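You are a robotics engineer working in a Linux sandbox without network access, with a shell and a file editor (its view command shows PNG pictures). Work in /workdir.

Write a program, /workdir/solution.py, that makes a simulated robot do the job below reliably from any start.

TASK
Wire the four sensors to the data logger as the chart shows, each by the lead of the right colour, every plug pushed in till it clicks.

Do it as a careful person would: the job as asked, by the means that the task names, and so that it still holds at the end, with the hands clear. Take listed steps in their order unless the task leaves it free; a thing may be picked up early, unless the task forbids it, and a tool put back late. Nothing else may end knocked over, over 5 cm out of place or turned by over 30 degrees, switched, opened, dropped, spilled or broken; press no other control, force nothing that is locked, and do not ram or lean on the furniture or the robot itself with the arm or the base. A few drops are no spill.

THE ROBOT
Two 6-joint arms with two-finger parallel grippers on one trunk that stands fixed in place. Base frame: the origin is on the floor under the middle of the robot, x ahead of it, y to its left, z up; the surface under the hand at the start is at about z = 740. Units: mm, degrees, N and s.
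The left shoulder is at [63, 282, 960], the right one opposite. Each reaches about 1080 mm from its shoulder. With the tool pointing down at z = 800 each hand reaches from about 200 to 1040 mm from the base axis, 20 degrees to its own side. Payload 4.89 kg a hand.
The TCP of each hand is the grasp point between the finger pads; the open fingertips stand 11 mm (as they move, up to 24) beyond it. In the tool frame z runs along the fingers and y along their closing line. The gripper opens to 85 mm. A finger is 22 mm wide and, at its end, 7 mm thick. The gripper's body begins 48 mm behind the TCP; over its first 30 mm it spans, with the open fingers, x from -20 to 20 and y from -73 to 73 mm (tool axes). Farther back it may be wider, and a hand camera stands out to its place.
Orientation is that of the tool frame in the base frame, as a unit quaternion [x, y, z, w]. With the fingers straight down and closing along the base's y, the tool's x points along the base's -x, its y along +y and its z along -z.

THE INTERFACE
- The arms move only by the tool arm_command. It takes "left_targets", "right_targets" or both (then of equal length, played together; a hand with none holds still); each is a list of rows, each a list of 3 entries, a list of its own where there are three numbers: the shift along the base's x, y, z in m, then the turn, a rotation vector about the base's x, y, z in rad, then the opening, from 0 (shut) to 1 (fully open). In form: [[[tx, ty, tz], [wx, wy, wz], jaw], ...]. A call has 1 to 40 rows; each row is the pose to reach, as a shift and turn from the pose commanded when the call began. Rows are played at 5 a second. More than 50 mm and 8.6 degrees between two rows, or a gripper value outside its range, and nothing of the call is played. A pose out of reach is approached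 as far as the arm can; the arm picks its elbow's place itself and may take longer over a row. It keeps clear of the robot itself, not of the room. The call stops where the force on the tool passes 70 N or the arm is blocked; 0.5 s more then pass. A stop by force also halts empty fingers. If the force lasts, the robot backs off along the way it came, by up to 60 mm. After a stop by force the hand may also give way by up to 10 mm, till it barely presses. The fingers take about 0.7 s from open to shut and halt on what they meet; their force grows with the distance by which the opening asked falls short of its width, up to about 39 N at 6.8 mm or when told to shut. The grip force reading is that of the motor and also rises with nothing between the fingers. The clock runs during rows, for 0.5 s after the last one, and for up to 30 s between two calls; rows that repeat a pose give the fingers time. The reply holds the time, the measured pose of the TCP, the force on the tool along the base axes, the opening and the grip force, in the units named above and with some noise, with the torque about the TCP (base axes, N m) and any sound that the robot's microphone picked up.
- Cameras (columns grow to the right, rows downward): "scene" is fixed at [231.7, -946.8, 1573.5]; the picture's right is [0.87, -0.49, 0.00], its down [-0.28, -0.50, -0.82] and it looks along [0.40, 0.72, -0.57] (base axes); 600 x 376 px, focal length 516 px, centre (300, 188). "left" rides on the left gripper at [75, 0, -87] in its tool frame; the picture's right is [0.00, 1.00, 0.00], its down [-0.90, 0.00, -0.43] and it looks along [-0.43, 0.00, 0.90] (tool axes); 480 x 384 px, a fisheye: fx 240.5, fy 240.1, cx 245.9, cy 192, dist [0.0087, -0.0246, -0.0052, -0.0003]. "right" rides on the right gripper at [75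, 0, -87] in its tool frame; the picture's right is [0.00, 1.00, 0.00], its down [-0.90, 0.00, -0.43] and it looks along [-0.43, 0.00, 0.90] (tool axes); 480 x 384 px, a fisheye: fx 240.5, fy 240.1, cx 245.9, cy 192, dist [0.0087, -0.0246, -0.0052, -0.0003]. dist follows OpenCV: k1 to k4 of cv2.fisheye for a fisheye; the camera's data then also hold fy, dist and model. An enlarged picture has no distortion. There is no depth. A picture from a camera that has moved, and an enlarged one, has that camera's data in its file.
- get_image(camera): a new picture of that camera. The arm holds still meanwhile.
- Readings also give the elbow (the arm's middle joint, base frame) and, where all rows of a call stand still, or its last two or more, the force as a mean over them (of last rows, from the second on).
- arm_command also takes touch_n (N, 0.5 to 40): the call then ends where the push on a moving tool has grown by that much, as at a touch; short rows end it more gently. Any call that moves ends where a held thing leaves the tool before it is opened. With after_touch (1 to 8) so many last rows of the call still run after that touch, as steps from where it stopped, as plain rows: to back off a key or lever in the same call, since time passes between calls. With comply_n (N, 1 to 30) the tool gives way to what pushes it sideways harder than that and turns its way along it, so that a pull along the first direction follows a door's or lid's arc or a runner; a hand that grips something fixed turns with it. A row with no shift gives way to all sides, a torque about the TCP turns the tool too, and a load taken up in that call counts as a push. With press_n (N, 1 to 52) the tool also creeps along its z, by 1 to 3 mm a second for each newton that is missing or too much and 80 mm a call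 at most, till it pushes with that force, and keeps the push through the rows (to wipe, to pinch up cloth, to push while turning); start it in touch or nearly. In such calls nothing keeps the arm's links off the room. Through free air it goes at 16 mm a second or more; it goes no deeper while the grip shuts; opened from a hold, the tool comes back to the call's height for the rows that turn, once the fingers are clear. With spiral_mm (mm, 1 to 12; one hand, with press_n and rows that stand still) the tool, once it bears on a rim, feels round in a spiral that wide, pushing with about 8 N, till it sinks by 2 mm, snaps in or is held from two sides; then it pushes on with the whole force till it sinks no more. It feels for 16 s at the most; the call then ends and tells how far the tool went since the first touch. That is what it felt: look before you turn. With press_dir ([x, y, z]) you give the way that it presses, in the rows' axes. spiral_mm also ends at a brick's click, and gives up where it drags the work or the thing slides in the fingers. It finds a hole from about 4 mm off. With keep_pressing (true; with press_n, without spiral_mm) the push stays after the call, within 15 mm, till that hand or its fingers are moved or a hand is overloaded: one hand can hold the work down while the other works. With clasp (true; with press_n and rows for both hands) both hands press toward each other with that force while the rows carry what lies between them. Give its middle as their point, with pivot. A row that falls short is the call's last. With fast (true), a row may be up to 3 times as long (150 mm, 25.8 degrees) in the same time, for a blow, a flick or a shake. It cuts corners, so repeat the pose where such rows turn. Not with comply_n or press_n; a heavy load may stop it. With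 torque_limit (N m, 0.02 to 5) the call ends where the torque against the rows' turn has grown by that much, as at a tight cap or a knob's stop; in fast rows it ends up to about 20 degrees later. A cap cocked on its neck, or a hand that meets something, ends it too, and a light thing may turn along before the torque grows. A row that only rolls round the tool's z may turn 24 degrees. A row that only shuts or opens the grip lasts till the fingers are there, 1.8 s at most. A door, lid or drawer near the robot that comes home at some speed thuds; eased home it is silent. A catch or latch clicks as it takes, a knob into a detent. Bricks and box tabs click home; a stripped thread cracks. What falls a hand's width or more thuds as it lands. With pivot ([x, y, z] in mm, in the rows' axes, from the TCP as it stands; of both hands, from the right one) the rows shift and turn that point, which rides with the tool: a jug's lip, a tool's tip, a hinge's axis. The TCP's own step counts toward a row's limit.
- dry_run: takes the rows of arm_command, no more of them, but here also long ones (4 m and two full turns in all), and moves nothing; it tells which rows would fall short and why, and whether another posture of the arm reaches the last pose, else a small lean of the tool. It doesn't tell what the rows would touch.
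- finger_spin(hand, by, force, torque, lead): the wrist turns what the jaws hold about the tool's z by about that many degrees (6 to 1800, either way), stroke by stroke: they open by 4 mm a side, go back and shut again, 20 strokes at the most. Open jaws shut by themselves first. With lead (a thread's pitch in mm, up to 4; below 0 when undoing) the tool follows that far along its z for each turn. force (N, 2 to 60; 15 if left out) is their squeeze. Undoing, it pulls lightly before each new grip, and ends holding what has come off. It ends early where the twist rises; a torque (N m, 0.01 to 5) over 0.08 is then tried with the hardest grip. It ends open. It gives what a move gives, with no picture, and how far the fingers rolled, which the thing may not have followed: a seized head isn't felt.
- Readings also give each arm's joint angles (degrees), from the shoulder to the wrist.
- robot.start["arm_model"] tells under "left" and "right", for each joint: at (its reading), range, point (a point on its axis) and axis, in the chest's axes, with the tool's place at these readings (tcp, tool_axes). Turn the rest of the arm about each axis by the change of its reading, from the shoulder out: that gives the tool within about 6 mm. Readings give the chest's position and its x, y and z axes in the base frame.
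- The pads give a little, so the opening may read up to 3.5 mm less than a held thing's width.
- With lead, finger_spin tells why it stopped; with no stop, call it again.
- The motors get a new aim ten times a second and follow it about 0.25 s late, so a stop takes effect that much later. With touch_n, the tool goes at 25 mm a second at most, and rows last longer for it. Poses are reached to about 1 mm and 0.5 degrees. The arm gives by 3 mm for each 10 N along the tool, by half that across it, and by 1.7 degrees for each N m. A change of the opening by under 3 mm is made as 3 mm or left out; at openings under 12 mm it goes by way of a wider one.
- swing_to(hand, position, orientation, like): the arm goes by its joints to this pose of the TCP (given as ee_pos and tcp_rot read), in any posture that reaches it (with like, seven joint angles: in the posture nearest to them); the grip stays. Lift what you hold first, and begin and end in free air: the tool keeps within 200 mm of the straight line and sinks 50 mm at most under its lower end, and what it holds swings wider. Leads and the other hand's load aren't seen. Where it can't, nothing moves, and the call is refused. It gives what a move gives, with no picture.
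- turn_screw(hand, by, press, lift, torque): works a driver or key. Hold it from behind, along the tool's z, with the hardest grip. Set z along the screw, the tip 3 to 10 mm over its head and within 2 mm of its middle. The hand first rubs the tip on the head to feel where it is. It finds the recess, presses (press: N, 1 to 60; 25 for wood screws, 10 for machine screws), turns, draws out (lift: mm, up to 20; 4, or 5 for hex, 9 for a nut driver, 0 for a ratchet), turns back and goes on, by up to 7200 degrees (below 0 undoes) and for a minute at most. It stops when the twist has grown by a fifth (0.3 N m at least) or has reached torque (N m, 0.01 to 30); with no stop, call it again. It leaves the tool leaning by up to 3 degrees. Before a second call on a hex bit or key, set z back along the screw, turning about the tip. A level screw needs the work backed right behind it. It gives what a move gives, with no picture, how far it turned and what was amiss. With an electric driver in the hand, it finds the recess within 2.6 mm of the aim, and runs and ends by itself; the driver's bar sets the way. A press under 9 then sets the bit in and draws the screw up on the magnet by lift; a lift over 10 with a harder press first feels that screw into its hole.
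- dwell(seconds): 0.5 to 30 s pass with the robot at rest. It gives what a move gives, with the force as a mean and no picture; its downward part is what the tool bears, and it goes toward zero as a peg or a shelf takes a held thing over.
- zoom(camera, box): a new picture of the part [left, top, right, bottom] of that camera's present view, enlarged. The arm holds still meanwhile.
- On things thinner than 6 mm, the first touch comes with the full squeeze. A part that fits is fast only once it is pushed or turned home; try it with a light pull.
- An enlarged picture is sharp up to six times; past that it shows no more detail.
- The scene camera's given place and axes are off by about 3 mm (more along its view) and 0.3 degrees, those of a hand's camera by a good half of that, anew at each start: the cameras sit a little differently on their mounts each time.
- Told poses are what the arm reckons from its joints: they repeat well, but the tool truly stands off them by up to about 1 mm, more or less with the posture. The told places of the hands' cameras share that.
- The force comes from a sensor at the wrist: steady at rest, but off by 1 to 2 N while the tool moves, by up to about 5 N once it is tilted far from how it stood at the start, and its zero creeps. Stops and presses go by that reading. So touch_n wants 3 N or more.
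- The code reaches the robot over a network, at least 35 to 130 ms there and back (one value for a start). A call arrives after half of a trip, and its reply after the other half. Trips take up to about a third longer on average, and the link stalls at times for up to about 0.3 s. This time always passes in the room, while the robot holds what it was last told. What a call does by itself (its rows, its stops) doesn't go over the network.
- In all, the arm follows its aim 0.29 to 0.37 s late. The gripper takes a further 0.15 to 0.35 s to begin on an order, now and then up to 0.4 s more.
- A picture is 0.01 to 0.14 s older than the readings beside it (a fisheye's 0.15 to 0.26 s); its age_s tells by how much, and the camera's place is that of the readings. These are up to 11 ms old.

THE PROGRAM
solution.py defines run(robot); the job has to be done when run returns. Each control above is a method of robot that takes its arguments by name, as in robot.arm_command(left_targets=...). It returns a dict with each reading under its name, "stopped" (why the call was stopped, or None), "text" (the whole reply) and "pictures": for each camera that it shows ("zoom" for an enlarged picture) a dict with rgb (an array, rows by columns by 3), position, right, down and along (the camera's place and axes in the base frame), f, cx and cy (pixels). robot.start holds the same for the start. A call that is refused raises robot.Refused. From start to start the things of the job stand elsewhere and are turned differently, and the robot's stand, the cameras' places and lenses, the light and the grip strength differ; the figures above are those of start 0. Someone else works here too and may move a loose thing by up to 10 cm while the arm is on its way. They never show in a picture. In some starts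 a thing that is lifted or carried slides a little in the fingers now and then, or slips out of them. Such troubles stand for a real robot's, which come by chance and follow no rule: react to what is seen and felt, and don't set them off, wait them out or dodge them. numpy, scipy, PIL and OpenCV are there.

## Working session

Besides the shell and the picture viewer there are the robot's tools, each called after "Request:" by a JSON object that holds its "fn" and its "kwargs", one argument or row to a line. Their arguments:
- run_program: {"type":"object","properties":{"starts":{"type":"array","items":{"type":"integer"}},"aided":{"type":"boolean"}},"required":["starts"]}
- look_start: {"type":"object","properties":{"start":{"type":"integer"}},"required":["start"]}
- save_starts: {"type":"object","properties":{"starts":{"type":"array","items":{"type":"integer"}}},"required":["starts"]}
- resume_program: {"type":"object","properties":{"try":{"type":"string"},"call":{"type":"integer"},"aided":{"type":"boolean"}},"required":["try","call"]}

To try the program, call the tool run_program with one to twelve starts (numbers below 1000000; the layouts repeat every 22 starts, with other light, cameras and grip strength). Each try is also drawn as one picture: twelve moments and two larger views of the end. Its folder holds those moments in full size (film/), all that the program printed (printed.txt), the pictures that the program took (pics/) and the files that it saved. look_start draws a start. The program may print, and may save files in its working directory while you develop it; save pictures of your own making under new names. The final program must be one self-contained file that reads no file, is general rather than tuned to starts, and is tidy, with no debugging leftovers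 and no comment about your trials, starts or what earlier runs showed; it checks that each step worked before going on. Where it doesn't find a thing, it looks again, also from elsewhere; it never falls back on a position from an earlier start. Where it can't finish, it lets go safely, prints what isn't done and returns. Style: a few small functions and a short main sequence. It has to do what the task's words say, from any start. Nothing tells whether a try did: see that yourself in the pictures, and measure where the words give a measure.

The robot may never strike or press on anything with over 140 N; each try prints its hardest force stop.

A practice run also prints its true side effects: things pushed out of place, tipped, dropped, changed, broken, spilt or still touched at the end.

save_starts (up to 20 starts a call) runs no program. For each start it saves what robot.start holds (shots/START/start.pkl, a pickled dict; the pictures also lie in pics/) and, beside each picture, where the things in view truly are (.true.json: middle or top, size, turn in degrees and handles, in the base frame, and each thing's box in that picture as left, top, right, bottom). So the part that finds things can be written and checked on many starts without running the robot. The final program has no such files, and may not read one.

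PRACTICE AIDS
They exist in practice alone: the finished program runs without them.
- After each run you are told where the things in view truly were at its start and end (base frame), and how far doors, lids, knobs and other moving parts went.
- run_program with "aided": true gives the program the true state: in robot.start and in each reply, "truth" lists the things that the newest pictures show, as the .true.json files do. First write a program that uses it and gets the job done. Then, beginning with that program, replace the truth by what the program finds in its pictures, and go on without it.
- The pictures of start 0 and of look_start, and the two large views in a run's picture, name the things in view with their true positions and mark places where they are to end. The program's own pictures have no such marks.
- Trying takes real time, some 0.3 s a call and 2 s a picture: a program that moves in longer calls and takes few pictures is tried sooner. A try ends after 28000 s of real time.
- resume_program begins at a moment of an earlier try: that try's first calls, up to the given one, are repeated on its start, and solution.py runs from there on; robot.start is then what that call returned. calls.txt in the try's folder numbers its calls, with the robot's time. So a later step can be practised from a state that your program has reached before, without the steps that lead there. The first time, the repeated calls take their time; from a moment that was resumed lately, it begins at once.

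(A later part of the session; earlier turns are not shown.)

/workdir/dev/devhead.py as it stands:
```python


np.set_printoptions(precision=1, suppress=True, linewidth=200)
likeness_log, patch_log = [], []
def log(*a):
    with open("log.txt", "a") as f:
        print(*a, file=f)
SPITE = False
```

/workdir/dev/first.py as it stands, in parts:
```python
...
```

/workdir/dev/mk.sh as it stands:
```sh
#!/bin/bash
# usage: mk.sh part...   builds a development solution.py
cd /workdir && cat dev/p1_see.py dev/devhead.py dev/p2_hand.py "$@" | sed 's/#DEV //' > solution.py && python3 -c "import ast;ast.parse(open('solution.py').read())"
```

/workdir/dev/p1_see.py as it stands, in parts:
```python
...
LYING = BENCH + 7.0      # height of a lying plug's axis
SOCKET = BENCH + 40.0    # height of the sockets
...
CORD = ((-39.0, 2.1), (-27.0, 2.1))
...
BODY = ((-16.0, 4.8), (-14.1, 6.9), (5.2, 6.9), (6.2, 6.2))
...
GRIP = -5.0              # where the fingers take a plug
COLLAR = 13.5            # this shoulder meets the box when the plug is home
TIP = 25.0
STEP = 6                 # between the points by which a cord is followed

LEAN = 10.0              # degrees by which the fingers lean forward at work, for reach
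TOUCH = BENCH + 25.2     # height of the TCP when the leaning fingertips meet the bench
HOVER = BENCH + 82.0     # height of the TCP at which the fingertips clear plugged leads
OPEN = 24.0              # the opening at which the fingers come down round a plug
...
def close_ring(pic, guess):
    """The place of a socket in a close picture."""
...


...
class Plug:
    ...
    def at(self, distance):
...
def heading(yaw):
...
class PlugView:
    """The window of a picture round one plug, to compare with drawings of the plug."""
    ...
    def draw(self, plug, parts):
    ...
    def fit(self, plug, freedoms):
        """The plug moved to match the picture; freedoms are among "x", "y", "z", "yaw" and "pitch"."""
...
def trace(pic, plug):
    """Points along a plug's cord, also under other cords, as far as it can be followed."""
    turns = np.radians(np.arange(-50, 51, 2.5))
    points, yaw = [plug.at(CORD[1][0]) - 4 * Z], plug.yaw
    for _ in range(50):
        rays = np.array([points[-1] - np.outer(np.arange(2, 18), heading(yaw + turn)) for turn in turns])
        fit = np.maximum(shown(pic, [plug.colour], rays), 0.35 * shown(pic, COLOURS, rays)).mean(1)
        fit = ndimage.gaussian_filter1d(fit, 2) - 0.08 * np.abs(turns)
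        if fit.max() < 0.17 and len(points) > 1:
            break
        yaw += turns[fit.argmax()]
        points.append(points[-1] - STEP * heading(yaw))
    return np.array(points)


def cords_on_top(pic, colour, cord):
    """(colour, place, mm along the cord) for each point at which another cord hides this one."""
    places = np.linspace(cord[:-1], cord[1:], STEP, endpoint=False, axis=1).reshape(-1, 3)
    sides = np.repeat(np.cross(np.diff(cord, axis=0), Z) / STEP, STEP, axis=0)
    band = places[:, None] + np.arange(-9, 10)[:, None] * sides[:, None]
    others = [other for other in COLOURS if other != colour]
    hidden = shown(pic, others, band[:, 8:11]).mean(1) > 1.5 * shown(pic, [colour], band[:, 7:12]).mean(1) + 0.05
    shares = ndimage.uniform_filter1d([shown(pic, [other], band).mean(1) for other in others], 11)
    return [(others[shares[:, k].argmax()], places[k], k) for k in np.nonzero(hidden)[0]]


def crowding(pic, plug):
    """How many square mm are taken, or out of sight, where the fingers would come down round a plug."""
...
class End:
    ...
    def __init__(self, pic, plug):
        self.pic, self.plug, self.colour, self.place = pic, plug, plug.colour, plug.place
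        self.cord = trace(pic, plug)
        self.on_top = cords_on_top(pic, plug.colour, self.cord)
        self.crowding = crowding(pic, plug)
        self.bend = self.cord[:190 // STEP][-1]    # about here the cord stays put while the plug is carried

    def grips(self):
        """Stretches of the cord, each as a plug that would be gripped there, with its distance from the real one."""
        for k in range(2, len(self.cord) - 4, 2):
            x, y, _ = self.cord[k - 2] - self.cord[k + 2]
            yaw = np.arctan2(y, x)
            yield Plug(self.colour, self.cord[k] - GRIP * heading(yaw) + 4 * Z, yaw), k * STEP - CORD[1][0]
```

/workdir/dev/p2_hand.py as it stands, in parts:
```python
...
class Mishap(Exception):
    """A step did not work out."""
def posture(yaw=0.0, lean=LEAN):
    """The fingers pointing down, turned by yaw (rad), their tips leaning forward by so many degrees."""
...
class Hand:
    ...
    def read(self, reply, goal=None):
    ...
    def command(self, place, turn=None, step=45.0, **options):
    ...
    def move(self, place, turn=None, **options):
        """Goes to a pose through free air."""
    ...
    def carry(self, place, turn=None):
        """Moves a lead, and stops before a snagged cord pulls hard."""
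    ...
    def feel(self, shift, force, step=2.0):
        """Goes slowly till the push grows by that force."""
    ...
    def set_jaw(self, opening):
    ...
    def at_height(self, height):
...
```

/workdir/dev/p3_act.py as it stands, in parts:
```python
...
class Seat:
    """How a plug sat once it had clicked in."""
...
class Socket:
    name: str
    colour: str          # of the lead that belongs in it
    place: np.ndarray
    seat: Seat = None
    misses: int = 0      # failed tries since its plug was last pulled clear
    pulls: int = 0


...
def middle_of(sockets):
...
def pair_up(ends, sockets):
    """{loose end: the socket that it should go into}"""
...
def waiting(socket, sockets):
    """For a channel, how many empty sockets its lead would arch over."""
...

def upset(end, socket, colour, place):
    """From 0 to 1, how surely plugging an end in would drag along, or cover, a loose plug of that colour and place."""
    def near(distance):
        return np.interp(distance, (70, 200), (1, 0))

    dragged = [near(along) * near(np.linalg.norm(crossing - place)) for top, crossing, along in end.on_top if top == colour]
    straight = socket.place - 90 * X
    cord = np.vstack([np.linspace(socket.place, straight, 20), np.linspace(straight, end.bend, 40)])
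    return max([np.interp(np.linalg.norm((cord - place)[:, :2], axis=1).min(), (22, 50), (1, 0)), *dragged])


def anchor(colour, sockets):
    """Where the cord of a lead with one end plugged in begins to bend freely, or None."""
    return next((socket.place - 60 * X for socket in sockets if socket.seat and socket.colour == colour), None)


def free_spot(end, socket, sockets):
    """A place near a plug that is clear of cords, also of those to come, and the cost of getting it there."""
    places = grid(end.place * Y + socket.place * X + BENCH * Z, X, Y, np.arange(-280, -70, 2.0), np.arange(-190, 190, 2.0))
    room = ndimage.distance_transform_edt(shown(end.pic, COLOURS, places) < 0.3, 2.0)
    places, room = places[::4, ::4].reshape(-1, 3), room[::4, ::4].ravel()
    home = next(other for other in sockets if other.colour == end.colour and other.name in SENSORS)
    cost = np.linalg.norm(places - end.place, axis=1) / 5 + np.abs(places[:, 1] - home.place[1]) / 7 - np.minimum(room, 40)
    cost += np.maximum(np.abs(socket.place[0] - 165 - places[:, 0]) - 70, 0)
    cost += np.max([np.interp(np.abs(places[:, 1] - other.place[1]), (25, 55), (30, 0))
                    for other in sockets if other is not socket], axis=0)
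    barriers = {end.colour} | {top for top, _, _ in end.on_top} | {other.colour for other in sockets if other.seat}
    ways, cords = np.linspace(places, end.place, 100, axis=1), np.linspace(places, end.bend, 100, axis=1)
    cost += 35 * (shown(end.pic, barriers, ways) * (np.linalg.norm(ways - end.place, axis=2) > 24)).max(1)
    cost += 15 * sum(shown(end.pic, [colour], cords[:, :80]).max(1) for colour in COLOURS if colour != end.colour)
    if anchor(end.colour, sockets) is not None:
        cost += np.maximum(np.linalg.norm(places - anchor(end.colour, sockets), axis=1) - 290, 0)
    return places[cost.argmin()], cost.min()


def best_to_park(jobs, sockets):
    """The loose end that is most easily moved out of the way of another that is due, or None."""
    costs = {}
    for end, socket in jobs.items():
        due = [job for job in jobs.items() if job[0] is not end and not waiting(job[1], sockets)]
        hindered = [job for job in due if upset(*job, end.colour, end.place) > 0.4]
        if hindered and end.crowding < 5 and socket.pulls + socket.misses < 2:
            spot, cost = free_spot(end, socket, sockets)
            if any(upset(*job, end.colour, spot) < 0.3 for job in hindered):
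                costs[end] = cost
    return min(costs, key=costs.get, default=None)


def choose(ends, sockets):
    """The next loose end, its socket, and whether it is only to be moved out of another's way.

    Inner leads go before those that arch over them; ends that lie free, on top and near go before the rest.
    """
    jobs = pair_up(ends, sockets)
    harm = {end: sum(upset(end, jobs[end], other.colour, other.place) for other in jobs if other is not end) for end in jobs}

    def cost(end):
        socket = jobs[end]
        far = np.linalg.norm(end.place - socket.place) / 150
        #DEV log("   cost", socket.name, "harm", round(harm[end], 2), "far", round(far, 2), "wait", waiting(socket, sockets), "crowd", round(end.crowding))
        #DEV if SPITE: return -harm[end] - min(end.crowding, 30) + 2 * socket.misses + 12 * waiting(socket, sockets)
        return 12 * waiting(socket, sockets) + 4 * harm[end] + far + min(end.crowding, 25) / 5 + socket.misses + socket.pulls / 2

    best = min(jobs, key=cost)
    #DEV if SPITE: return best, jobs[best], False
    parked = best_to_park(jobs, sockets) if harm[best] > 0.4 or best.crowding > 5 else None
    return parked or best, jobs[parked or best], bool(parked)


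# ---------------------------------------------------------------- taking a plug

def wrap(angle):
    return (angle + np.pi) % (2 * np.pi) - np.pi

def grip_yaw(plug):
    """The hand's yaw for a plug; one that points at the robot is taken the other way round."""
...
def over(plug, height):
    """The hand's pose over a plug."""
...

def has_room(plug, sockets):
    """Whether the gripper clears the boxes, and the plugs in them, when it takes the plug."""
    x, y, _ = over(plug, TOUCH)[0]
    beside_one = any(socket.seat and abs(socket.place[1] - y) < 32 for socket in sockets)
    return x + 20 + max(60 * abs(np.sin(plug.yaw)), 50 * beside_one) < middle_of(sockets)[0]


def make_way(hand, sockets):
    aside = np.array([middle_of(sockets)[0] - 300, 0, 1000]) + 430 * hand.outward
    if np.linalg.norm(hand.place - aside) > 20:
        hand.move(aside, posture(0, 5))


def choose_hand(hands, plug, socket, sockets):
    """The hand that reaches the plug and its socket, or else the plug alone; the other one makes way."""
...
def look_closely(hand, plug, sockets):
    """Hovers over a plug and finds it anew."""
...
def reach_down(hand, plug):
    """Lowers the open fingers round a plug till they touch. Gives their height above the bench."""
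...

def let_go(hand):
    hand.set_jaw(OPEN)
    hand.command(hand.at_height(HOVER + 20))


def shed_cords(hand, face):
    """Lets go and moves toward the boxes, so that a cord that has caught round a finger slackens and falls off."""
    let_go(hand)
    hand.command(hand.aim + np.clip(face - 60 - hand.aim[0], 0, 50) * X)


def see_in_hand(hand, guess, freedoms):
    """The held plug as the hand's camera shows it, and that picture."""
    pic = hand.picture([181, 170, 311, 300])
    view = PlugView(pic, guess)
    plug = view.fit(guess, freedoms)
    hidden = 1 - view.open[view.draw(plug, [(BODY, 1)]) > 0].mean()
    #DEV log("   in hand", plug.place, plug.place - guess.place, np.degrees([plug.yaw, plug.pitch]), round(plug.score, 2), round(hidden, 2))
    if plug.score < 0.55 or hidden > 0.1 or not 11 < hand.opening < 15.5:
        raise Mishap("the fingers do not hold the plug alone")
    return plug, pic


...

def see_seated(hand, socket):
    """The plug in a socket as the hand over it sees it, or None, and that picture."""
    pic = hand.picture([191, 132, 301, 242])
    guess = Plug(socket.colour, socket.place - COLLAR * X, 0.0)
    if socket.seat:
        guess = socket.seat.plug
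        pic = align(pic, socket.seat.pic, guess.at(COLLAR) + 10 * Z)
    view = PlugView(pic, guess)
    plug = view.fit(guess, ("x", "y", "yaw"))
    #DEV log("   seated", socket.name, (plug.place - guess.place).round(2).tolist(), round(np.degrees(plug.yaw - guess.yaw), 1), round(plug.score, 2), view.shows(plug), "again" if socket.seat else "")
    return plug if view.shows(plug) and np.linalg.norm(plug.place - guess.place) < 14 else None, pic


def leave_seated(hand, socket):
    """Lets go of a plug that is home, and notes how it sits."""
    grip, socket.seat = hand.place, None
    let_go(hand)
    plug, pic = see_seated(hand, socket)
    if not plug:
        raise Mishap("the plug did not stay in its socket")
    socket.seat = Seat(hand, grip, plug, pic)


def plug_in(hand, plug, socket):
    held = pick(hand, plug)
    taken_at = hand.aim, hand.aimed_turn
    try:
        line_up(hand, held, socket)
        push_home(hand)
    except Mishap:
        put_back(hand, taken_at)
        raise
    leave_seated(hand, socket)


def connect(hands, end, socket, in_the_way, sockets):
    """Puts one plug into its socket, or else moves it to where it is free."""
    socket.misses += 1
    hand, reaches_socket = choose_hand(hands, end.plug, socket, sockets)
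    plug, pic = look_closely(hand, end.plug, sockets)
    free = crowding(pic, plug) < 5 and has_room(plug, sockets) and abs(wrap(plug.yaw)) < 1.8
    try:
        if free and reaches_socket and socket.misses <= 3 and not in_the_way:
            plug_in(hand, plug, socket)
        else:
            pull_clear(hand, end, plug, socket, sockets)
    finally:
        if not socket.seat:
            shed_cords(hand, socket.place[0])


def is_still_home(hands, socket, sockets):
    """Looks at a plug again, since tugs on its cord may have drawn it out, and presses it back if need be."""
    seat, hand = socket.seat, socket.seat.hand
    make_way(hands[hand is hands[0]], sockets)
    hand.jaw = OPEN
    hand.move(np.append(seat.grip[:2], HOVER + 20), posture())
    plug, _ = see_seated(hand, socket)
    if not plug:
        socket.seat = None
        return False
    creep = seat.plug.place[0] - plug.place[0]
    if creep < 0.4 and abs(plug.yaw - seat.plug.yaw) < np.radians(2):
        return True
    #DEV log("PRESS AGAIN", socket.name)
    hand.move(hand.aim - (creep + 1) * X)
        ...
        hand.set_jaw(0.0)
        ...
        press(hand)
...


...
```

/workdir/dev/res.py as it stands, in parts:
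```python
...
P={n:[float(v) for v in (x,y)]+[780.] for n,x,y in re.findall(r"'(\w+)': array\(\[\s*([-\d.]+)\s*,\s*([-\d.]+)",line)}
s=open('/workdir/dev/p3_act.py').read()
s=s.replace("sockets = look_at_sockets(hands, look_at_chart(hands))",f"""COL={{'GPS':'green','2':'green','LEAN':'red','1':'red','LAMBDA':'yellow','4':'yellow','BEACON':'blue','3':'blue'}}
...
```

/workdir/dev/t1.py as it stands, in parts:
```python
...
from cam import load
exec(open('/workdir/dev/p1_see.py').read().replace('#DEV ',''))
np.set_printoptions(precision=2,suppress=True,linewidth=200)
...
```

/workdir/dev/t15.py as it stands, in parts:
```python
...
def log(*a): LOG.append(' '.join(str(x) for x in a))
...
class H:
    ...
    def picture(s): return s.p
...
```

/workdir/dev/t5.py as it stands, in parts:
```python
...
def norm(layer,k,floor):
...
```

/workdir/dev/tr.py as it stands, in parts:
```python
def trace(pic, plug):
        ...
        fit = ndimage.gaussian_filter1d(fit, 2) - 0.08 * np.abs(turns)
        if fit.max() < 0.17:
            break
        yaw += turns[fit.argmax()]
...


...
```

```bash
cd /workdir && python3 - <<'EOF'
import re
p='dev/p1_see.py'
s=open(p).read()
s=s.replace('''    """Points along a plug's cord, also under other cords, as far as it can be followed."""
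    turns = np.radians(np.arange(-50, 51, 2.5))
    points, yaw = [plug.at(CORD[1][0]) - 4 * Z], plug.yaw
''','''    """Points along a plug and its cord, also under other cords, as far as it can be followed."""
    turns = np.radians(np.arange(-50, 51, 2.5))
    points, yaw = [plug.at(s) for s in range(NOSE, -27, -STEP)] + [plug.at(-27) - 4 * Z], plug.yaw
''')
s=s.replace('''        if fit.max() < 0.17 and len(points) > 1:
''','''        if fit.max() < 0.17:
''')
s=s.replace('''STEP = 6                 # between the points by which a cord is followed
''','''NOSE = 9                 # from here a lead is followed backward,
STEP = 6                 # by points this far apart
''')
s=s.replace('''    """(colour, place, mm along the cord) for each point at which another cord hides this one."""''',
'''    """(colour, place, mm behind the plug's middle) for each point at which another lead hides this one."""''')
s=s.replace('''    sides = np.repeat(np.cross(np.diff(cord, axis=0), Z) / STEP, STEP, axis=0)''','''    sides = np.repeat(np.cross(np.diff(cord, axis=0), Z) / STEP, STEP, axis=0)''')
s=s.replace("places[k], k) for k in np.nonzero(hidden)[0]]","places[k], k - NOSE) for k in np.nonzero(hidden)[0]]")
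s=s.replace('''        self.bend = self.cord[:190 // STEP][-1]    # about here the cord stays put while the plug is carried
''','''        self.bare = min((along for _, _, along in self.on_top), default=np.inf)    # so far back nothing lies on it
        self.bend = self.cord[:225 // STEP][-1]    # about here the cord stays put while the plug is carried
''')
s=s.replace('''        for k in range(2, len(self.cord) - 4, 2):''','''        for k in range(8, len(self.cord) - 4, 2):''')
s=s.replace("k * STEP - CORD[1][0]","k * STEP - NOSE")
open(p,'w').write(s)

p='dev/p3_act.py'
s=open(p).read()
def between(a,b):
    return s[s.index(a):s.index(b)]
s=s.replace('''    misses: int = 0      # failed tries since its plug was last pulled clear
    pulls: int = 0
''','''    misses: int = 0      # failed tries since its plug was last pulled clear
    pulls: tuple = ()    # where its plug lay each time that it was pulled clear
''')
s=s.replace(between("def upset(","def anchor("),'''def drags(end, other):
    """From 0 to 1, how surely moving an end would drag along another, whose cord lies on it."""
    return max((np.interp(along, (170, 350), (1, 0)) * np.interp(np.linalg.norm(crossing - other.place), (70, 200), (1, 0.4))
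                for top, crossing, along in end.on_top if top == other.colour), default=0)


def covers(end, socket, place):
    """From 0 to 1, how surely an end's cord would lie over a place once it is plugged in."""
    straight = socket.place - 90 * X
    cord = np.vstack([np.linspace(socket.place, straight, 20), np.linspace(straight, end.bend, 40)])
    return np.interp(np.linalg.norm((cord - place)[:, :2], axis=1).min(), (22, 50), (1, 0))


''')
s=s.replace('''    barriers = {end.colour} | {top for top, _, _ in end.on_top} | {other.colour for other in sockets if other.seat}
''','''    barriers = {end.colour} | {top for top, _, _ in end.on_top}
''')
s=s.replace(between("def best_to_park(","# ---------------------------------------------------------------- taking a plug"),'''def best_to_park(jobs, sockets):
    """The loose end that is most easily moved out of the way of another that is due, or None."""
    costs = {}
    for end, socket in jobs.items():
        due = [job for job in jobs.items() if job[0] is not end and not waiting(job[1], sockets)]
        hindered = [job for job in due if max(drags(job[0], end), covers(*job, end.place)) > 0.5]
        movable = end.bare > 60 and len(socket.pulls) + socket.misses < 2 and all(drags(end, other) < 0.4 for other in jobs)
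        if hindered and movable:
            spot, cost = free_spot(end, socket, sockets)
            #DEV log("   park", socket.name, spot, round(cost))
            if cost < 40 and any(covers(*job, spot) < 0.3 for job in hindered):
                costs[end] = cost + min(end.crowding, 20)
    return min(costs, key=costs.get, default=None)


def choose(ends, sockets):
    """The next loose end, its socket, and whether it is only to be moved out of another's way.

    Inner leads go before those that arch over them; ends that lie on top, free and near go before the rest.
    """
    jobs = pair_up(ends, sockets)
    harm = {end: sum(max(5 * drags(end, other), 2.5 * covers(end, socket, other.place)) for other in jobs if other is not end)
            for end, socket in jobs.items()}

    def cost(end):
        socket = jobs[end]
        effort = np.linalg.norm(end.place - socket.place) / 150 + (end.crowding > 5) + 2 * (end.bare < 30)
        #DEV log("   cost", socket.name, "harm", round(harm[end], 2), "effort", round(effort, 2), "wait", waiting(socket, sockets), "crowd", round(end.crowding), "bare", end.bare)
        #DEV if SPITE: return -harm[end] - min(end.crowding, 30) + 2 * socket.misses + 40 * waiting(socket, sockets)
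        return 20 * waiting(socket, sockets) + harm[end] + effort + socket.misses + len(socket.pulls) / 2

    best = min(jobs, key=cost)
    #DEV if SPITE: return best, jobs[best], False
    parked = best_to_park(jobs, sockets) if harm[best] > 1.2 or best.bare < 30 else None
    return parked or best, jobs[parked or best], bool(parked)


''')
s=s.replace(between("def has_room(","def make_way("),'''def under_plugged_lead(plug, sockets):
    """Whether it lies where a lead hangs from its socket."""
    return any(socket.seat and abs(socket.place[1] - plug.place[1]) < 30 and socket.place[0] - plug.place[0] < 95
               for socket in sockets)


def has_room(plug, sockets):
    """Whether the gripper clears the boxes, and the leads that hang from them, when it takes the plug."""
    front = over(plug, TOUCH)[0][0] + 20 + 60 * abs(np.sin(plug.yaw))
    return front < middle_of(sockets)[0] and not under_plugged_lead(plug, sockets)


''')
s=s.replace(between("def see_in_hand(","def see_seated("),'''class Grasp:
    """How a plug sits in a hand."""

    def __init__(self, hand, plug):
        self.hand, self.colour = hand, plug.colour
        self.note(plug)

    def note(self, plug):
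        self.offset, self.axis = self.hand.turn.inv().apply([plug.at(GRIP) - self.hand.place, plug.axis])

    def plug(self):
        offset, axis = self.hand.turn.apply([self.offset, self.axis])
        return Plug(self.colour, self.hand.place + offset - GRIP * axis, np.arctan2(axis[1], axis[0]), np.arcsin(axis[2]))

    def pose(self, point, level=False):
        """The hand's pose that brings the gripped part to a point, facing the boxes and, if asked, with the plug level."""
        tilt = np.degrees(np.arcsin(posture().apply(self.axis)[2]))
        turn = posture(0, LEAN - level * np.clip(tilt, -32, 15))
        return point - turn.apply(self.offset), turn

    def look(self, along, height):
        """Sees the plug anew, given the height of one point along it. Gives the picture."""
        pic, guess = self.hand.picture([181, 170, 311, 300]), self.plug()
        view = PlugView(pic, guess)
        plug = view.fit(view.fit(guess, ("x", "y", "yaw", "pitch")), ("x", "y", "z", "yaw", "pitch"))
        hidden = 1 - view.open[view.draw(plug, [(BODY, 1)]) > 0].mean()
        #DEV log("   in hand", plug.place, plug.place - guess.place, np.degrees([plug.yaw, plug.pitch - PITCH_BIAS]), round(plug.score, 2), round(hidden, 2))
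        if plug.score < 0.55 or hidden > 0.1 or not 11 < self.hand.opening < 16:
            raise Mishap("the fingers do not hold the plug alone")
        plug.pitch = plug.pitch - PITCH_BIAS if abs(plug.pitch - PITCH_BIAS) > np.radians(3) else 0.0
        sight = plug.at(along) - pic["position"]
        plug.place += sight * (height - plug.at(along)[2]) / sight[2]
        self.note(plug)
        return pic


def pick(hand, plug):
    """Grips a lying plug, whose collar rests on the bench even if its cord tilts it."""
    if reach_down(hand, plug) > 2.5:
        raise Mishap("the fingers came down on something")
    hand.move(hand.aim + 1.3 * Z)
    #DEV tilt_test(hand)
    hand.set_jaw(0.0)
    grasp = Grasp(hand, plug)
    grasp.look(COLLAR, LYING)
    return grasp


def put_back(hand, spot):
    """Lays down what the hand may still hold."""
    if hand.opening > 2:
        hand.command(hand.at_height(HOVER), step=10.0, touch_n=10)
        hand.command(np.append(spot[:2] + (2 * GRIP, 0), HOVER), posture(), step=10.0, touch_n=10)
        hand.feel((TOUCH + 1 - hand.aim[2]) * Z, 5, step=4.0)


# ---------------------------------------------------------------- freeing a plug

def take_hold(hand, grip, lag):
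    """Shuts the fingers on a cord, or on a plug's upper half, above any cord beside it. Gives their height."""
    least, most = (0.0, 2.5) if lag > 20 else (4.6, 6.5)
    height = reach_down(hand, grip)
    if height > most:
        raise Mishap("the fingers came down on something")
    hand.move(hand.at_height(TOUCH + max(height + 0.7, least)))
    hand.set_jaw(0.0)
    #DEV log("   holds", hand.opening)
    if hand.opening < 1.5:
        raise Mishap("the fingers missed the lead")
    return hand.aim[2]


def lift_away(hand, grip, lag, spot):
    """Takes a lead lag mm behind its plug, lifts it over the others and lays the plug at a spot, facing the boxes."""
    #DEV log("PULL lift", grip.place, round(np.degrees(grip.yaw)), "lag", lag, "to", spot)
    low, high = take_hold(hand, grip, lag), max(HOVER, TOUCH + lag + 5)
    yaw = np.clip(grip_yaw(grip) - wrap(grip.yaw), -1.7, 1.7)
    behind = lag * heading(grip.yaw + yaw - grip_yaw(grip))
    hand.carry(hand.at_height(high))
    hand.carry(np.append((spot - 0.7 * behind)[:2], high), posture(yaw))
    hand.carry(np.append((spot - behind)[:2], low + 18))
    hand.feel(-17 * Z, 5, step=3.0)


def draw_cord(hand, grip, lag, fixed):
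    """Takes a cord lag mm behind its plug and draws it on, till the plug lies about where the fingers were."""
    goal = grip.place - min(lag + 15, 170) * grip.axis
    if fixed is not None:
        goal = fixed + (goal - fixed) * min((410 - lag) / np.linalg.norm(goal - fixed), 1)
    #DEV log("PULL cord", grip.place, round(np.degrees(grip.yaw)), "lag", lag, "to", goal)
    height = take_hold(hand, grip, lag) + 10
    hand.carry(hand.at_height(height))
    hand.carry(np.append(goal[:2], height))


def pull_clear(hand, end, plug, socket, sockets):
    """Lifts away a plug that lies on top, and draws out one that lies underneath. Each try takes it at another place."""
    grips = [(grip, lag) for grip, lag in end.grips() if has_room(grip, sockets) and grip.place[0] > socket.place[0] - 320]
    grips = [entry for entry in grips if crowding(end.pic, entry[0]) < 5] or grips
    reach = 0 if under_plugged_lead(plug, sockets) else min(end.bare - 12, 130)
    lifts = [(grip, lag) for grip, lag in grips if lag < reach][:3:2]
    if reach > 20 and has_room(plug, sockets):
        lifts.insert(end.crowding > 5, (plug, -GRIP))
    tries = lifts + [(grip, lag) for grip, lag in grips if lag >= max(reach, 60)][::3]
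    if not tries:
        raise Mishap("there is no room to take the lead")
    number = sum(np.linalg.norm(place - plug.place) < 40 for place in socket.pulls) % len(tries)
    socket.pulls, socket.misses = (*socket.pulls, plug.place), 0
    if number < len(lifts):
        lift_away(hand, *tries[number], free_spot(end, socket, sockets)[0])
    else:
        draw_cord(hand, *tries[number], anchor(end.colour, sockets))


# ---------------------------------------------------------------- plugging in

def line_up(hand, grasp, socket):
    """Brings the held plug level before the socket, its pin 7 mm from the hole."""
    place, turn = grasp.pose(socket.place - 50 * X)
    hand.carry(hand.at_height(HOVER))
    hand.carry(np.append(place[:2], HOVER), turn)
    for _ in range(3):
        hand.move(*grasp.pose(socket.place - 50 * X), step=15.0)
        gripped = grasp.plug().at(GRIP)
        pic = grasp.look(GRIP, gripped[2])
        if np.linalg.norm(grasp.plug().at(GRIP) - gripped) > 2.5:
            raise Mishap("the plug has slid in the fingers")
        last, socket.place = socket.place, close_ring(pic, socket.place)
        if abs(socket.place[1] - last[1]) < 2.5:
            break
    #DEV height_test(grasp)
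    hand.move(*grasp.pose(socket.place - (TIP - GRIP + 7) * X, level=True))


def push_home(hand, grasp):
    """Pushes the plug in till it clicks. If it jams, feels for the hole and sets the plug level in it."""
    before = hand.aim
    heard = hand.feel(33 * X, 20)["text"]
    #DEV log("   went", round(hand.place[0] - before[0], 1), "snap" in heard, (hand.place - before)[1:])
    if "snap" not in heard:
        hand.command(hand.aim - 2 * X)
        heard += hand.command(hand.aim, press_n=10, spiral_mm=6, press_dir=[1, 0, 0])["text"]
        #DEV log("   went", round(hand.place[0] - before[0], 1), "snap" in heard, (hand.place - before)[1:])
    for _ in range(3):
        if "snap" not in heard:
            grasp.look(TIP, SOCKET)
            heard += hand.command(*grasp.pose(np.append(grasp.plug().at(GRIP)[:2], SOCKET), level=True), step=2.0)["text"]
            heard += hand.feel(20 * X, 20)["text"]
            #DEV log("   went", round(hand.place[0] - before[0], 1), "snap" in heard, (hand.place - before)[1:])
    if "snap" not in heard:
        raise Mishap("the plug did not click")
    press(hand)


def press(hand):
    """Presses the held plug against its stop and eases off."""
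    hand.command(hand.aim + 5 * X, step=2.0)
    hand.command(hand.aim - 4 * X)


''')
s=s.replace(between("def leave_seated(","def is_still_home("),'''def leave_seated(hand, socket):
    """Lets go of a plug that is home, and notes how it sits."""
    grip, socket.seat = np.array([socket.place[0] - 26, hand.place[1], SOCKET + 19.5]), None
    #DEV log("   release", hand.place - grip)
    hand.set_jaw(OPEN)
    hand.command(np.append(grip[:2], HOVER + 20), posture())
    plug, pic = see_seated(hand, socket)
    if not plug:
        raise Mishap("the plug did not stay in its socket")
    socket.seat = Seat(hand, grip, plug, pic)


def plug_in(hand, plug, socket, spot):
    """Takes a plug to its socket. If it won't go in, lays it down at the spot."""
    grasp = pick(hand, plug)
    try:
        line_up(hand, grasp, socket)
        push_home(hand, grasp)
    except Mishap:
        hand.feel(np.clip(socket.place[0] - 60 - hand.aim[0], -45, -1) * X, 25, step=5.0)
        put_back(hand, spot)
        raise
    leave_seated(hand, socket)


def connect(hands, end, socket, in_the_way, sockets):
    """Puts one plug into its socket, or else moves it to where it is free."""
    socket.misses += 1
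    hand, reaches_socket = choose_hand(hands, end.plug, socket, sockets)
    plug, pic = look_closely(hand, end.plug, sockets)
    free = crowding(pic, plug) < 5 and has_room(plug, sockets) and abs(wrap(plug.yaw)) < 1.8
    try:
        if free and reaches_socket and socket.misses <= 3 and not in_the_way:
            plug_in(hand, plug, socket, free_spot(end, socket, sockets)[0])
        else:
            pull_clear(hand, end, plug, socket, sockets)
    finally:
        if not socket.seat:
            shed_cords(hand, socket.place[0])


''')
s=s.replace(between("def let_go(","class Grasp"),'''def shed_cords(hand, face):
    """Lets go and moves toward the boxes, so that a cord that has caught round a finger slackens and falls off."""
    hand.set_jaw(OPEN)
    hand.command(hand.at_height(max(HOVER + 20, hand.aim[2])))
    hand.command(hand.aim + np.clip(face - 60 - hand.aim[0], 0, 50) * X)


''')
open(p,'w').write(s)

p='dev/p1_see.py'
s=open(p).read()
s=s.replace('''TIP = 25.0
''','''TIP = 25.0
PITCH_BIAS = 0.03        # rad by which this plain outline makes a held plug seem to point up
''')
open(p,'w').write(s)
open('dev/devhead.py','a').write('''TILTS, LIFTS = [], []
def tilt_test(hand):
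    if TILTS:
        t = TILTS.pop(0); log("TILT", t)
        turn = hand.aimed_turn * Rotation.from_euler("Y", np.radians(t[0]))
        pivot = hand.aim + hand.aimed_turn.apply([0, 0, 20.5])
        hand.move(pivot - turn.apply([0, 0, 20.5]) + t[1] * Z, turn)
def height_test(grasp):
    if LIFTS:
        t = LIFTS.pop(0); log("LIFT", t)
        grasp.offset = grasp.offset - grasp.hand.turn.inv().apply([0, t[1], t[0]])
''')
EOF
cat dev/t15.py; grep -h -B3 "seated" runs/017_start1[68]/log.txt | grep "open 14\|open 24" | head -6 | cut -c1-80; grep "^{" runs/017_start16/log.txt | cut -c1-400
```

```text
import sys,glob,re; sys.path.insert(0,'/workdir/dev')
from cam import load,ortho
import first
exec(open('/workdir/solution.py').read())
LOG=[]
def log(*a): LOG.append(' '.join(str(x) for x in a))
BGR=dict(red=(0,0,255),green=(0,255,0),yellow=(0,255,255),blue=(255,128,0))
class H:
    def __init__(s,p): s.p=p; s.place=p['position']+[85,0,-80]
    def picture(s): return s.p
def move_both(*a): pass
def show(d,n=None,seated=()):
    for f in sorted(glob.glob(d+'/pics/*_left.png'))[1:]:
        k=int(f.split('/')[-1][:3]); g=f'{d}/pics/{k+1:03d}_right.png'
        if glob.glob(g) and (n is None or k==n): break
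    a,b=load(f),load(g); yc=round((a['position'][1]+b['position'][1])/100)*50; fx=round((a['position'][0]+250-32)/50)*50+32
    sockets=[Socket(nm,c,np.array([fx,yc+y,780.]),seat=nm in seated) for nm,c,y in (('GPS','green',300),('LEAN','red',180),('1','red',60),('2','green',20),('3','blue',-20),('4','yellow',-60),('LAMBDA','yellow',-180),('BEACON','blue',-300))]
    im=np.hstack([ortho(a,fx-380,fx+10,yc,yc+400,744,1.),ortho(b,fx-380,fx+10,yc-400,yc,744,1.)])[...,::-1].copy()[:390,:800]
    px=lambda p:(int(yc+400-p[1]),int(fx+10-p[0]))
    LOG.clear(); ends=survey([H(a),H(b)],sockets,0); e,s,park=choose(ends,sockets); jobs=pair_up(ends,sockets)
    C={l.split()[1]:l.split() for l in LOG if l.startswith('   cost')}
    for q,so in jobs.items():
        for col,pt,_ in q.on_top: cv2.circle(im,px(pt),7,BGR[col],1)
        c=C[so.name]; cv2.putText(im,f'{so.name[:3]} h{c[3]} c{c[9]}',(px(q.place)[0]-40,px(q.place)[1]-26),0,.42,(0,0,0),1)
        cv2.arrowedLine(im,px(q.place),px(free_spot(q,so,sockets)[0]),(255,255,255),1)
    for so in sockets: cv2.circle(im,px(so.place),5,BGR[so.colour],-1)
    cv2.circle(im,px(e.place),20,(255,0,255) if park else (0,0,0),2)
    cv2.putText(im,d.split("/")[-1],(3,380),0,.6,(255,0,255),1)
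    return im
T=[show(first.D[int(k)]) if k.isdigit() else show('/workdir/runs/'+k.split(':')[0],int(k.split(':')[1]),k.split(':')[2].split(',')) for k in sys.argv[1:]]
while len(T)%2:T.append(T[0]*0)
cv2.imwrite('/workdir/v/a.png',np.vstack([np.hstack(T[i:i+2]) for i in range(0,len(T),2)]))
  r 42.9 [ 859.5 -250.6  799.5] F [-5.6  0.1  0.8] open 14.1  
  r 45.3 [ 859.5 -250.6  799.6] F [-0.6  0.8  0.4] open 24.0  
  r 46.5 [ 861.  -251.1  841.3] F [0.2 0.6 0.1] open 24.0  
  l 84.3 [859.9 349.6 799.5] F [-5.8  0.5  1.6] open 14.1  
  l 86.3 [859.9 349.6 799.5] F [-0.4  0.1  1.4] open 24.0  
  l 87.5 [861.5 349.6 842.4] F [-1.  -0.7  0.8] open 24.0  
{'GPS': array([880.2, 348.2, 780. ]), 'LEAN': array([879. , 228.7, 780. ]), '1': array([878.1, 110.4, 780. ]), '2': array([877.9,  71.2, 780. ]), '3': array([877.6,  31.9, 780. ]), '4': array([876.9,  -6.8, 780. ]), 'LAMBDA': array([ 878. , -131.2,  780. ]), 'BEACON': array([ 877.5, -249.5,  780. ])} ['green', 'red', 'red', 'green', 'blue', 'yellow', 'yellow', 'blue']
```

```bash
cd /workdir && sed -i 's/socket.place\[0\] - 26, hand.place\[1\]/socket.place[0] - 22, hand.place[1]/' dev/p3_act.py && dev/mk.sh dev/p3_act.py && sed -i "s/c{c\[9\]}'/c{c[9]} b{c[11]}'/" dev/t15.py && python3 dev/t15.py 14 17 19 11 017_start14:143:GPS,LEAN,LAMBDA,BEACON 017_start14:248:GPS,LEAN,LAMBDA,BEACON
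```

```text
(no output)
```

View /workdir/v/a.png

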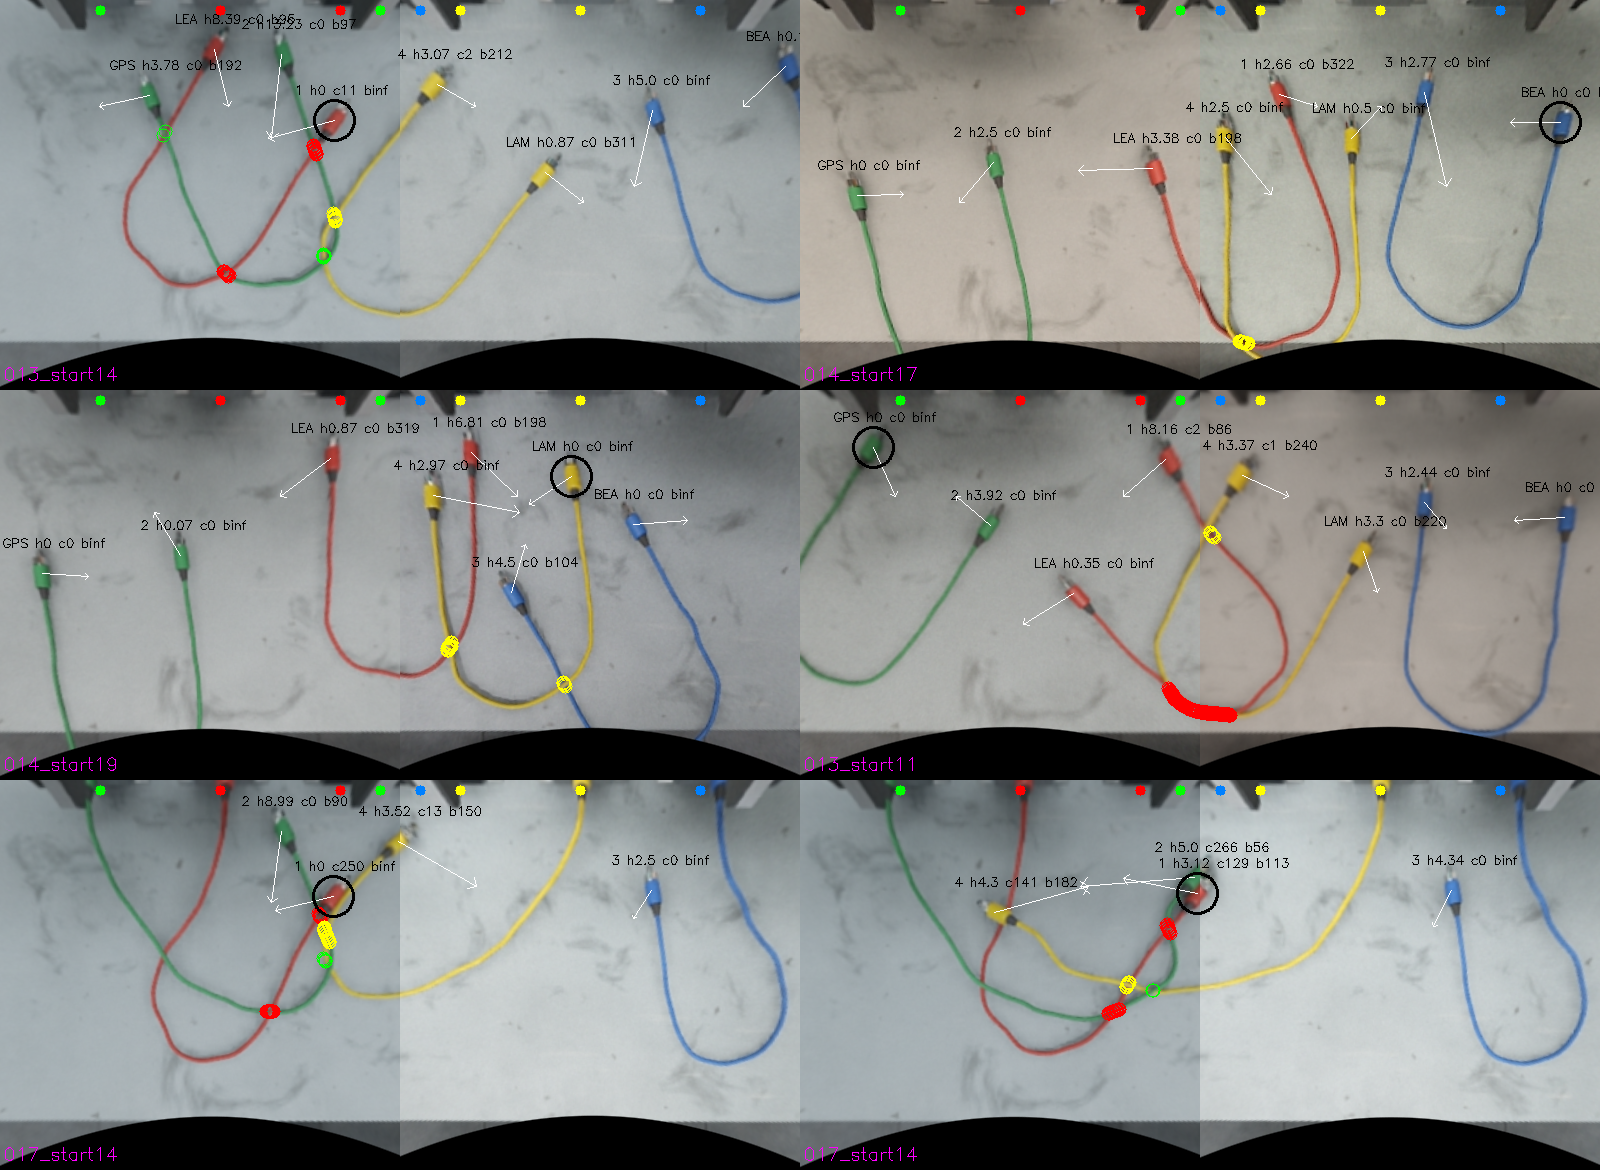

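```bash
cd /workdir && dev/mk.sh dev/p3_act.py && sed -i 's/^TILTS, LIFTS = \[\], \[\]/TILTS, LIFTS = [(-20,4),(10,2),(-9,2)], [(0,0),(0,0),(0,0),(4,0),(-4,0),(2.5,0),(6.5,0),(0,4)]/' solution.py && grep -n "^TILTS" solution.py
```

```text
433:TILTS, LIFTS = [(-20,4),(10,2),(-9,2)], [(0,0),(0,0),(0,0),(4,0),(-4,0),(2.5,0),(6.5,0),(0,4)]
```

Request:
{"fn": "run_program", "kwargs": {
  "starts": [18]
}}

```text
start 18: the program ran to its end; ended at 583 s after 326 calls; force stops 0; side effects: none; picture: runs/019_start18/film.png
truly, at the start (base frame, mm): green lead middle [649.0, 129.0, 743.0]; green plug middle [749.0, 245.0, 747.0], turned -68.0 degrees; green plug middle [801.0, 115.0, 747.0], turned -68.0 degrees; red lead middle [577.0, 74.0, 744.0]; red plug middle [704.0, 160.0, 747.0], turned -82.0 degrees; red plug middle [721.0, 22.0, 747.0], turned -83.0 degrees; yellow lead middle [637.0, -110.0, 743.0]; yellow plug middle [771.0, -43.0, 747.0], turned -88.0 degrees; yellow plug middle [776.0, -183.0, 747.0], turned -88.0 degrees; blue lead middle [505.0, -259.0, 739.0]; blue plug middle [644.0, -195.0, 747.0], turned -93.0 degrees; blue plug middle [638.0, -335.0, 747.0], turned -93.0 degrees
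truly, at the end (base frame, mm): green lead middle [697.0, 160.0, 758.0]; green plug middle [819.0, 300.0, 780.0], turned -90.0 degrees; green plug middle [819.0, 20.0, 779.0], turned -90.0 degrees; red lead middle [684.0, 116.0, 757.0]; red plug middle [819.0, 180.0, 780.0], turned -90.0 degrees; red plug middle [819.0, 60.0, 779.0], turned -90.0 degrees; yellow lead middle [685.0, -106.0, 756.0]; yellow plug middle [819.0, -60.0, 780.0], turned -90.0 degrees; yellow plug middle [819.0, -180.0, 779.0], turned -90.0 degrees; blue lead middle [697.0, -161.0, 761.0]; blue plug middle [819.0, -20.0, 780.0], turned -90.0 degrees; blue plug middle [819.0, -300.0, 780.0], turned -90.0 degrees
All eight plugs are in.
```

```bash
cd /workdir; grep "JOB\|TILT\|LIFT\|in hand\|went\|MISHAP\|release\|PULL\|seated\|spiral" runs/019_start18/log.txt | sed 's/{.*} stopped in row . //; s/; the commanded pose is now t//' | cut -c1-210
```

```text
JOB yellow [769.9 -46.5 747. ] 4
TILT (-20, 4)
   in hand [772.9 -45.1 744.8] [ 2.2 -1.2 -2.2] [ 1.2 -0.9] 0.73 0.0
   in hand [792.7 -64.3 773. ] [ 5.8 -0.  -5.4] [ -1.2 -20.4] 0.74 0.0
   in hand [789.3 -61.  773.7] [ 4.1 -0.4 -4.6] [ -1.  -20.7] 0.74 0.0
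LIFT (0, 0)
   went 18.8 True [ 0.2 -0.4]
   release [-4.2  0.   1.3]
   seated 4 [1.68, 0.4, 0.0] -0.6 0.82 True 
JOB red [724.2  22.5 747. ] 1
TILT (10, 2)
   in hand [724.6  21.9 744.7] [ 1.2  0.6 -2.3] [ 6.5 -0.9] 0.89 0.0
   in hand [789.8  52.2 778.2] [ 3.2  0.1 -2.5] [ 0.1 10.9] 0.88 0.0
   in hand [792.4  59.8 777.8] [ 2.6 -0.  -3. ] [ 0.  11.5] 0.89 0.0
LIFT (0, 0)
   went 18.1 True [0.2 0.1]
   release [3.9 0.  3.9]
   seated 1 [0.22, 0.19, 0.0] 0.2 0.91 True 
JOB red [707.9 161.7 747. ] LEAN
TILT (-9, 2)
   in hand [710.7 161.9 744.3] [ 3.7  0.5 -2.7] [1.1 0.9] 0.79 0.0
   in hand [796.2 180.  776.9] [ 2.2  0.1 -2.1] [-0.1 -9.1] 0.81 0.0
LIFT (0, 0)
   went 18.3 True [0.1 0.4]
   release [-2.9  0.   2.2]
   seated LEAN [0.55, -0.0, 0.0] -0.0 0.76 True 
JOB green [751.6 244.  747. ] GPS
   in hand [752.8 245.7 746. ] [ 0.5  0.4 -1. ] [22.4 -1.5] 0.87 0.0
   in hand [796.6 299.5 777.1] [ 3.3  0.8 -2.9] [ 0.6 -0.2] 0.85 0.0
LIFT (4, 0)
   went 18.3 True [ 0.3 -2.8]
   release [0.3 0.  1.3]
   seated GPS [0.47, -0.08, 0.0] 0.6 0.9 True 
JOB green [803.7 114.  747. ] 2
   in hand [805.7 114.  745.5] [ 1.9 -0.4 -1.5] [15.1 -1.1] 0.85 0.0
   in hand [789.3  13.5 777.5] [ 2.2  0.2 -2.3] [-0.3 -1. ] 0.85 0.0
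   in hand [792.1  19.4 777.1] [ 3.1  0.2 -2.6] [-0.2 -0.9] 0.85 0.0
LIFT (-4, 0)
   went 8.7 False [-0.9 -0. ]
  l 226.7 [805.7  24.5 785.4] F [-7.3 -3.2 -0.7] open 13.9 {'press_n': 10, 'spiral_mm': 6, 'press_dir': [1, 0, 0]}  the left tool went since the first touch: [1.8, 6.0, -10.3]
   went 10.5 False [  5.9 -10.5]
   in hand [813.2  26.5 763.7] [-0.3  0.3 -5.8] [ 0.5 -7. ] 0.83 0.0
   went 23.7 False [ 11.2 -24.1]
   in hand [814.1  31.8 751. ] [ 11.4   1.  -17. ] [-0.6 11.6] 0.61 0.0
   went 26.6 False [ 14.6 -27.6]
   in hand [803.5  34.6 759.3] [ 19.7   1.1 -19.5] [ -0.1 -11.3] 0.5 0.0
MISHAP the fingers do not hold the plug alone
JOB blue [ 639.2 -334.3  747. ] BEACON
   in hand [ 640.5 -337.6  743.1] [ 3.  -1.2 -3.9] [-2.5 -1.5] 0.79 0.0
   in hand [ 795.3 -299.5  774.5] [ 7.  -0.2 -5.9] [0.1 0.1] 0.82 0.0
LIFT (2.5, 0)
   went 19.1 True [ 0.1 -1.5]
   release [1.8 0.  1.2]
   seated BEACON [2.01, 0.39, 0.0] 0.3 0.87 True 
JOB yellow [ 775.  -184.3  747. ] LAMBDA
   in hand [ 778.  -184.8  744.4] [ 1.5 -1.4 -2.6] [ 3.1 -1.6] 0.8 0.0
   in hand [ 792.2 -181.2  776.2] [ 4.6  0.1 -3.7] [ 0.  -1.5] 0.84 0.0
LIFT (6.5, 0)
   went 10.1 False [-0.1 -0.2]
  r 348.4 [ 803.8 -174.   804.1] F [-4.6 -1.5 -1.7] open 13.9 {'press_n': 10, 'spiral_mm': 6, 'press_dir': [1, 0, 0]}  the right tool went since the first touch: [1.9, 6.3, -1.7]
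   went 11.9 False [ 6.1 -2. ]
   in hand [ 815.1 -174.7  780.4] [ 4.9 -0.2  2.4] [-0.7  7.7] 0.83 0.0
   went 31.8 False [11.9 -0.7]
   in hand [ 817.9 -168.9  777.9] [-17.7   0.2   2.1] [ -1.6 -46.4] 0.16 0.0
MISHAP the fingers do not hold the plug alone
JOB yellow [ 724.3 -139.1  747. ] LAMBDA
   in hand [ 726.3 -139.1  744.1] [ 2.3 -0.8 -2.9] [ 1.2 -1.2] 0.81 0.0
   in hand [ 788.8 -181.   776.7] [ 3.4 -0.2 -3.1] [-0.4 -1.6] 0.83 0.0
LIFT (0, 4)
   went 10.1 False [-0.4 -0.4]
  r 415.6 [ 807.4 -179.   801.8] F [-1.6  0.8 -0.4] open 13.9 (right hand): it sank and bears again, or is held from two sides the right tool went since the first touch: [7.0, -2.9, 2.7]
   went 17.2 False [-2.8  2.3]
   in hand [ 814.2 -180.7  780.5] [ 1.   3.7 -1.3] [-0.9 -7.9] 0.8 0.0
   went 19.2 True [-3.8 -1.8]
   release [ 1.4  0.  -1.9]
   seated LAMBDA [1.35, 0.05, 0.0] -0.3 0.88 True 
JOB blue [ 648.  -192.9  747. ] 3
   in hand [ 650.2 -193.8  743.1] [ 3.8 -0.5 -3.9] [ 7.8 -0.4] 0.8 0.0
   in hand [793.  -25.  774.8] [ 5.2  0.1 -4.8] [ 0.4 -1. ] 0.85 0.0
   in hand [790.3 -20.9 774.7] [ 5.  -0.  -4.7] [ 0.5 -0.9] 0.84 0.0
   went 20.3 True [-0.2  0.7]
   release [2.6 0.  0.4]
   seated 3 [2.21, -0.11, 0.0] 0.4 0.85 True 
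JOB green [722.1 139.3 747. ] 2
   in hand [724.7 138.9 743.7] [ 3.2 -0.5 -3.3] [-1.4  0.1] 0.83 0.0
   in hand [793.8  19.2 776.5] [ 3.7 -0.1 -3.3] [-0.2  2. ] 0.85 0.0
   went 17.9 True [ 0.4 -0.3]
   release [-1.3  0.  -0.2]
   seated 2 [-0.24, 0.34, 0.0] -0.4 0.9 True 
   seated GPS [-0.44, -0.12, 0.0] 0.4 0.9 True again
   release [-0.2  0.   0. ]
   seated GPS [-0.03, -0.11, 0.0] 0.4 0.9 True 
   seated LEAN [-0.07, 0.05, 0.0] -0.3 0.77 True again
   seated 1 [-1.53, 0.72, 0.0] -2.6 0.91 True again
   release [-1.1  0.   0.7]
   seated 1 [-0.14, 0.18, 0.0] 0.1 0.91 True 
   seated 2 [0.14, 0.03, 0.0] 0.0 0.91 True again
   seated 3 [0.1, -0.12, 0.0] 0.0 0.84 True again
   seated 4 [0.02, -0.07, 0.0] 0.4 0.83 True again
   seated LAMBDA [0.11, -0.06, 0.0] 0.1 0.88 True again
   seated BEACON [-0.21, -0.14, 0.0] -0.6 0.87 True again
   seated GPS [-0.03, -0.05, 0.0] -0.2 0.9 True again
   seated LEAN [-0.05, 0.0, 0.0] -0.1 0.77 True again
   seated 1 [0.14, 0.02, 0.0] -0.0 0.91 True again
   seated 2 [-0.01, 0.05, 0.0] 0.1 0.91 True again
   seated 3 [-0.05, -0.02, 0.0] 0.0 0.84 True again
   seated 4 [0.0, -0.05, 0.0] 0.4 0.82 True again
   seated LAMBDA [-0.05, -0.01, 0.0] 0.1 0.89 True again
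   seated BEACON [-0.24, -0.05, 0.0] -0.7 0.87 True again
```

```bash
cd /workdir && python3 - <<'EOF'
p='dev/p3_act.py'
s=open(p).read()
old=s[s.index("def push_home("):s.index("def press(")]
new='''def push_home(hand, grasp):
    """Pushes the plug in till it clicks. If it jams, feels for the hole and sets the plug level in it."""
    #DEV before = hand.aim
    heard = hand.feel(33 * X, 20)["text"]
    #DEV log("   went", round(hand.place[0] - before[0], 1), "snap" in heard, (hand.place - before)[1:])
    if "snap" not in heard:
        hand.command(hand.aim - 2 * X)
        heard += hand.command(hand.aim, press_n=10, spiral_mm=5, press_dir=[1, 0, 0])["text"]
        #DEV log("   went", round(hand.place[0] - before[0], 1), "snap" in heard, (hand.place - before)[1:])
    for _ in range(2):
        if "sank" in heard and "snap" not in heard:
            grasp.look(TIP, SOCKET)
            heard += hand.command(*grasp.pose(np.append(grasp.plug().at(GRIP)[:2], SOCKET), level=True), step=2.0)["text"]
            heard += hand.feel(20 * X, 20)["text"]
            #DEV log("   went", round(hand.place[0] - before[0], 1), "snap" in heard, (hand.place - before)[1:])
    if "snap" not in heard:
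        raise Mishap("the plug did not click")
    press(hand)


'''
s=s.replace(old,new)
open(p,'w').write(s)
EOF
dev/mk.sh dev/p3_act.py; grep -n "PULL" dev/sum.py
```

```text
9:        elif l.startswith('PULL'): s+='(pull '+l.split()[1]+')'
```

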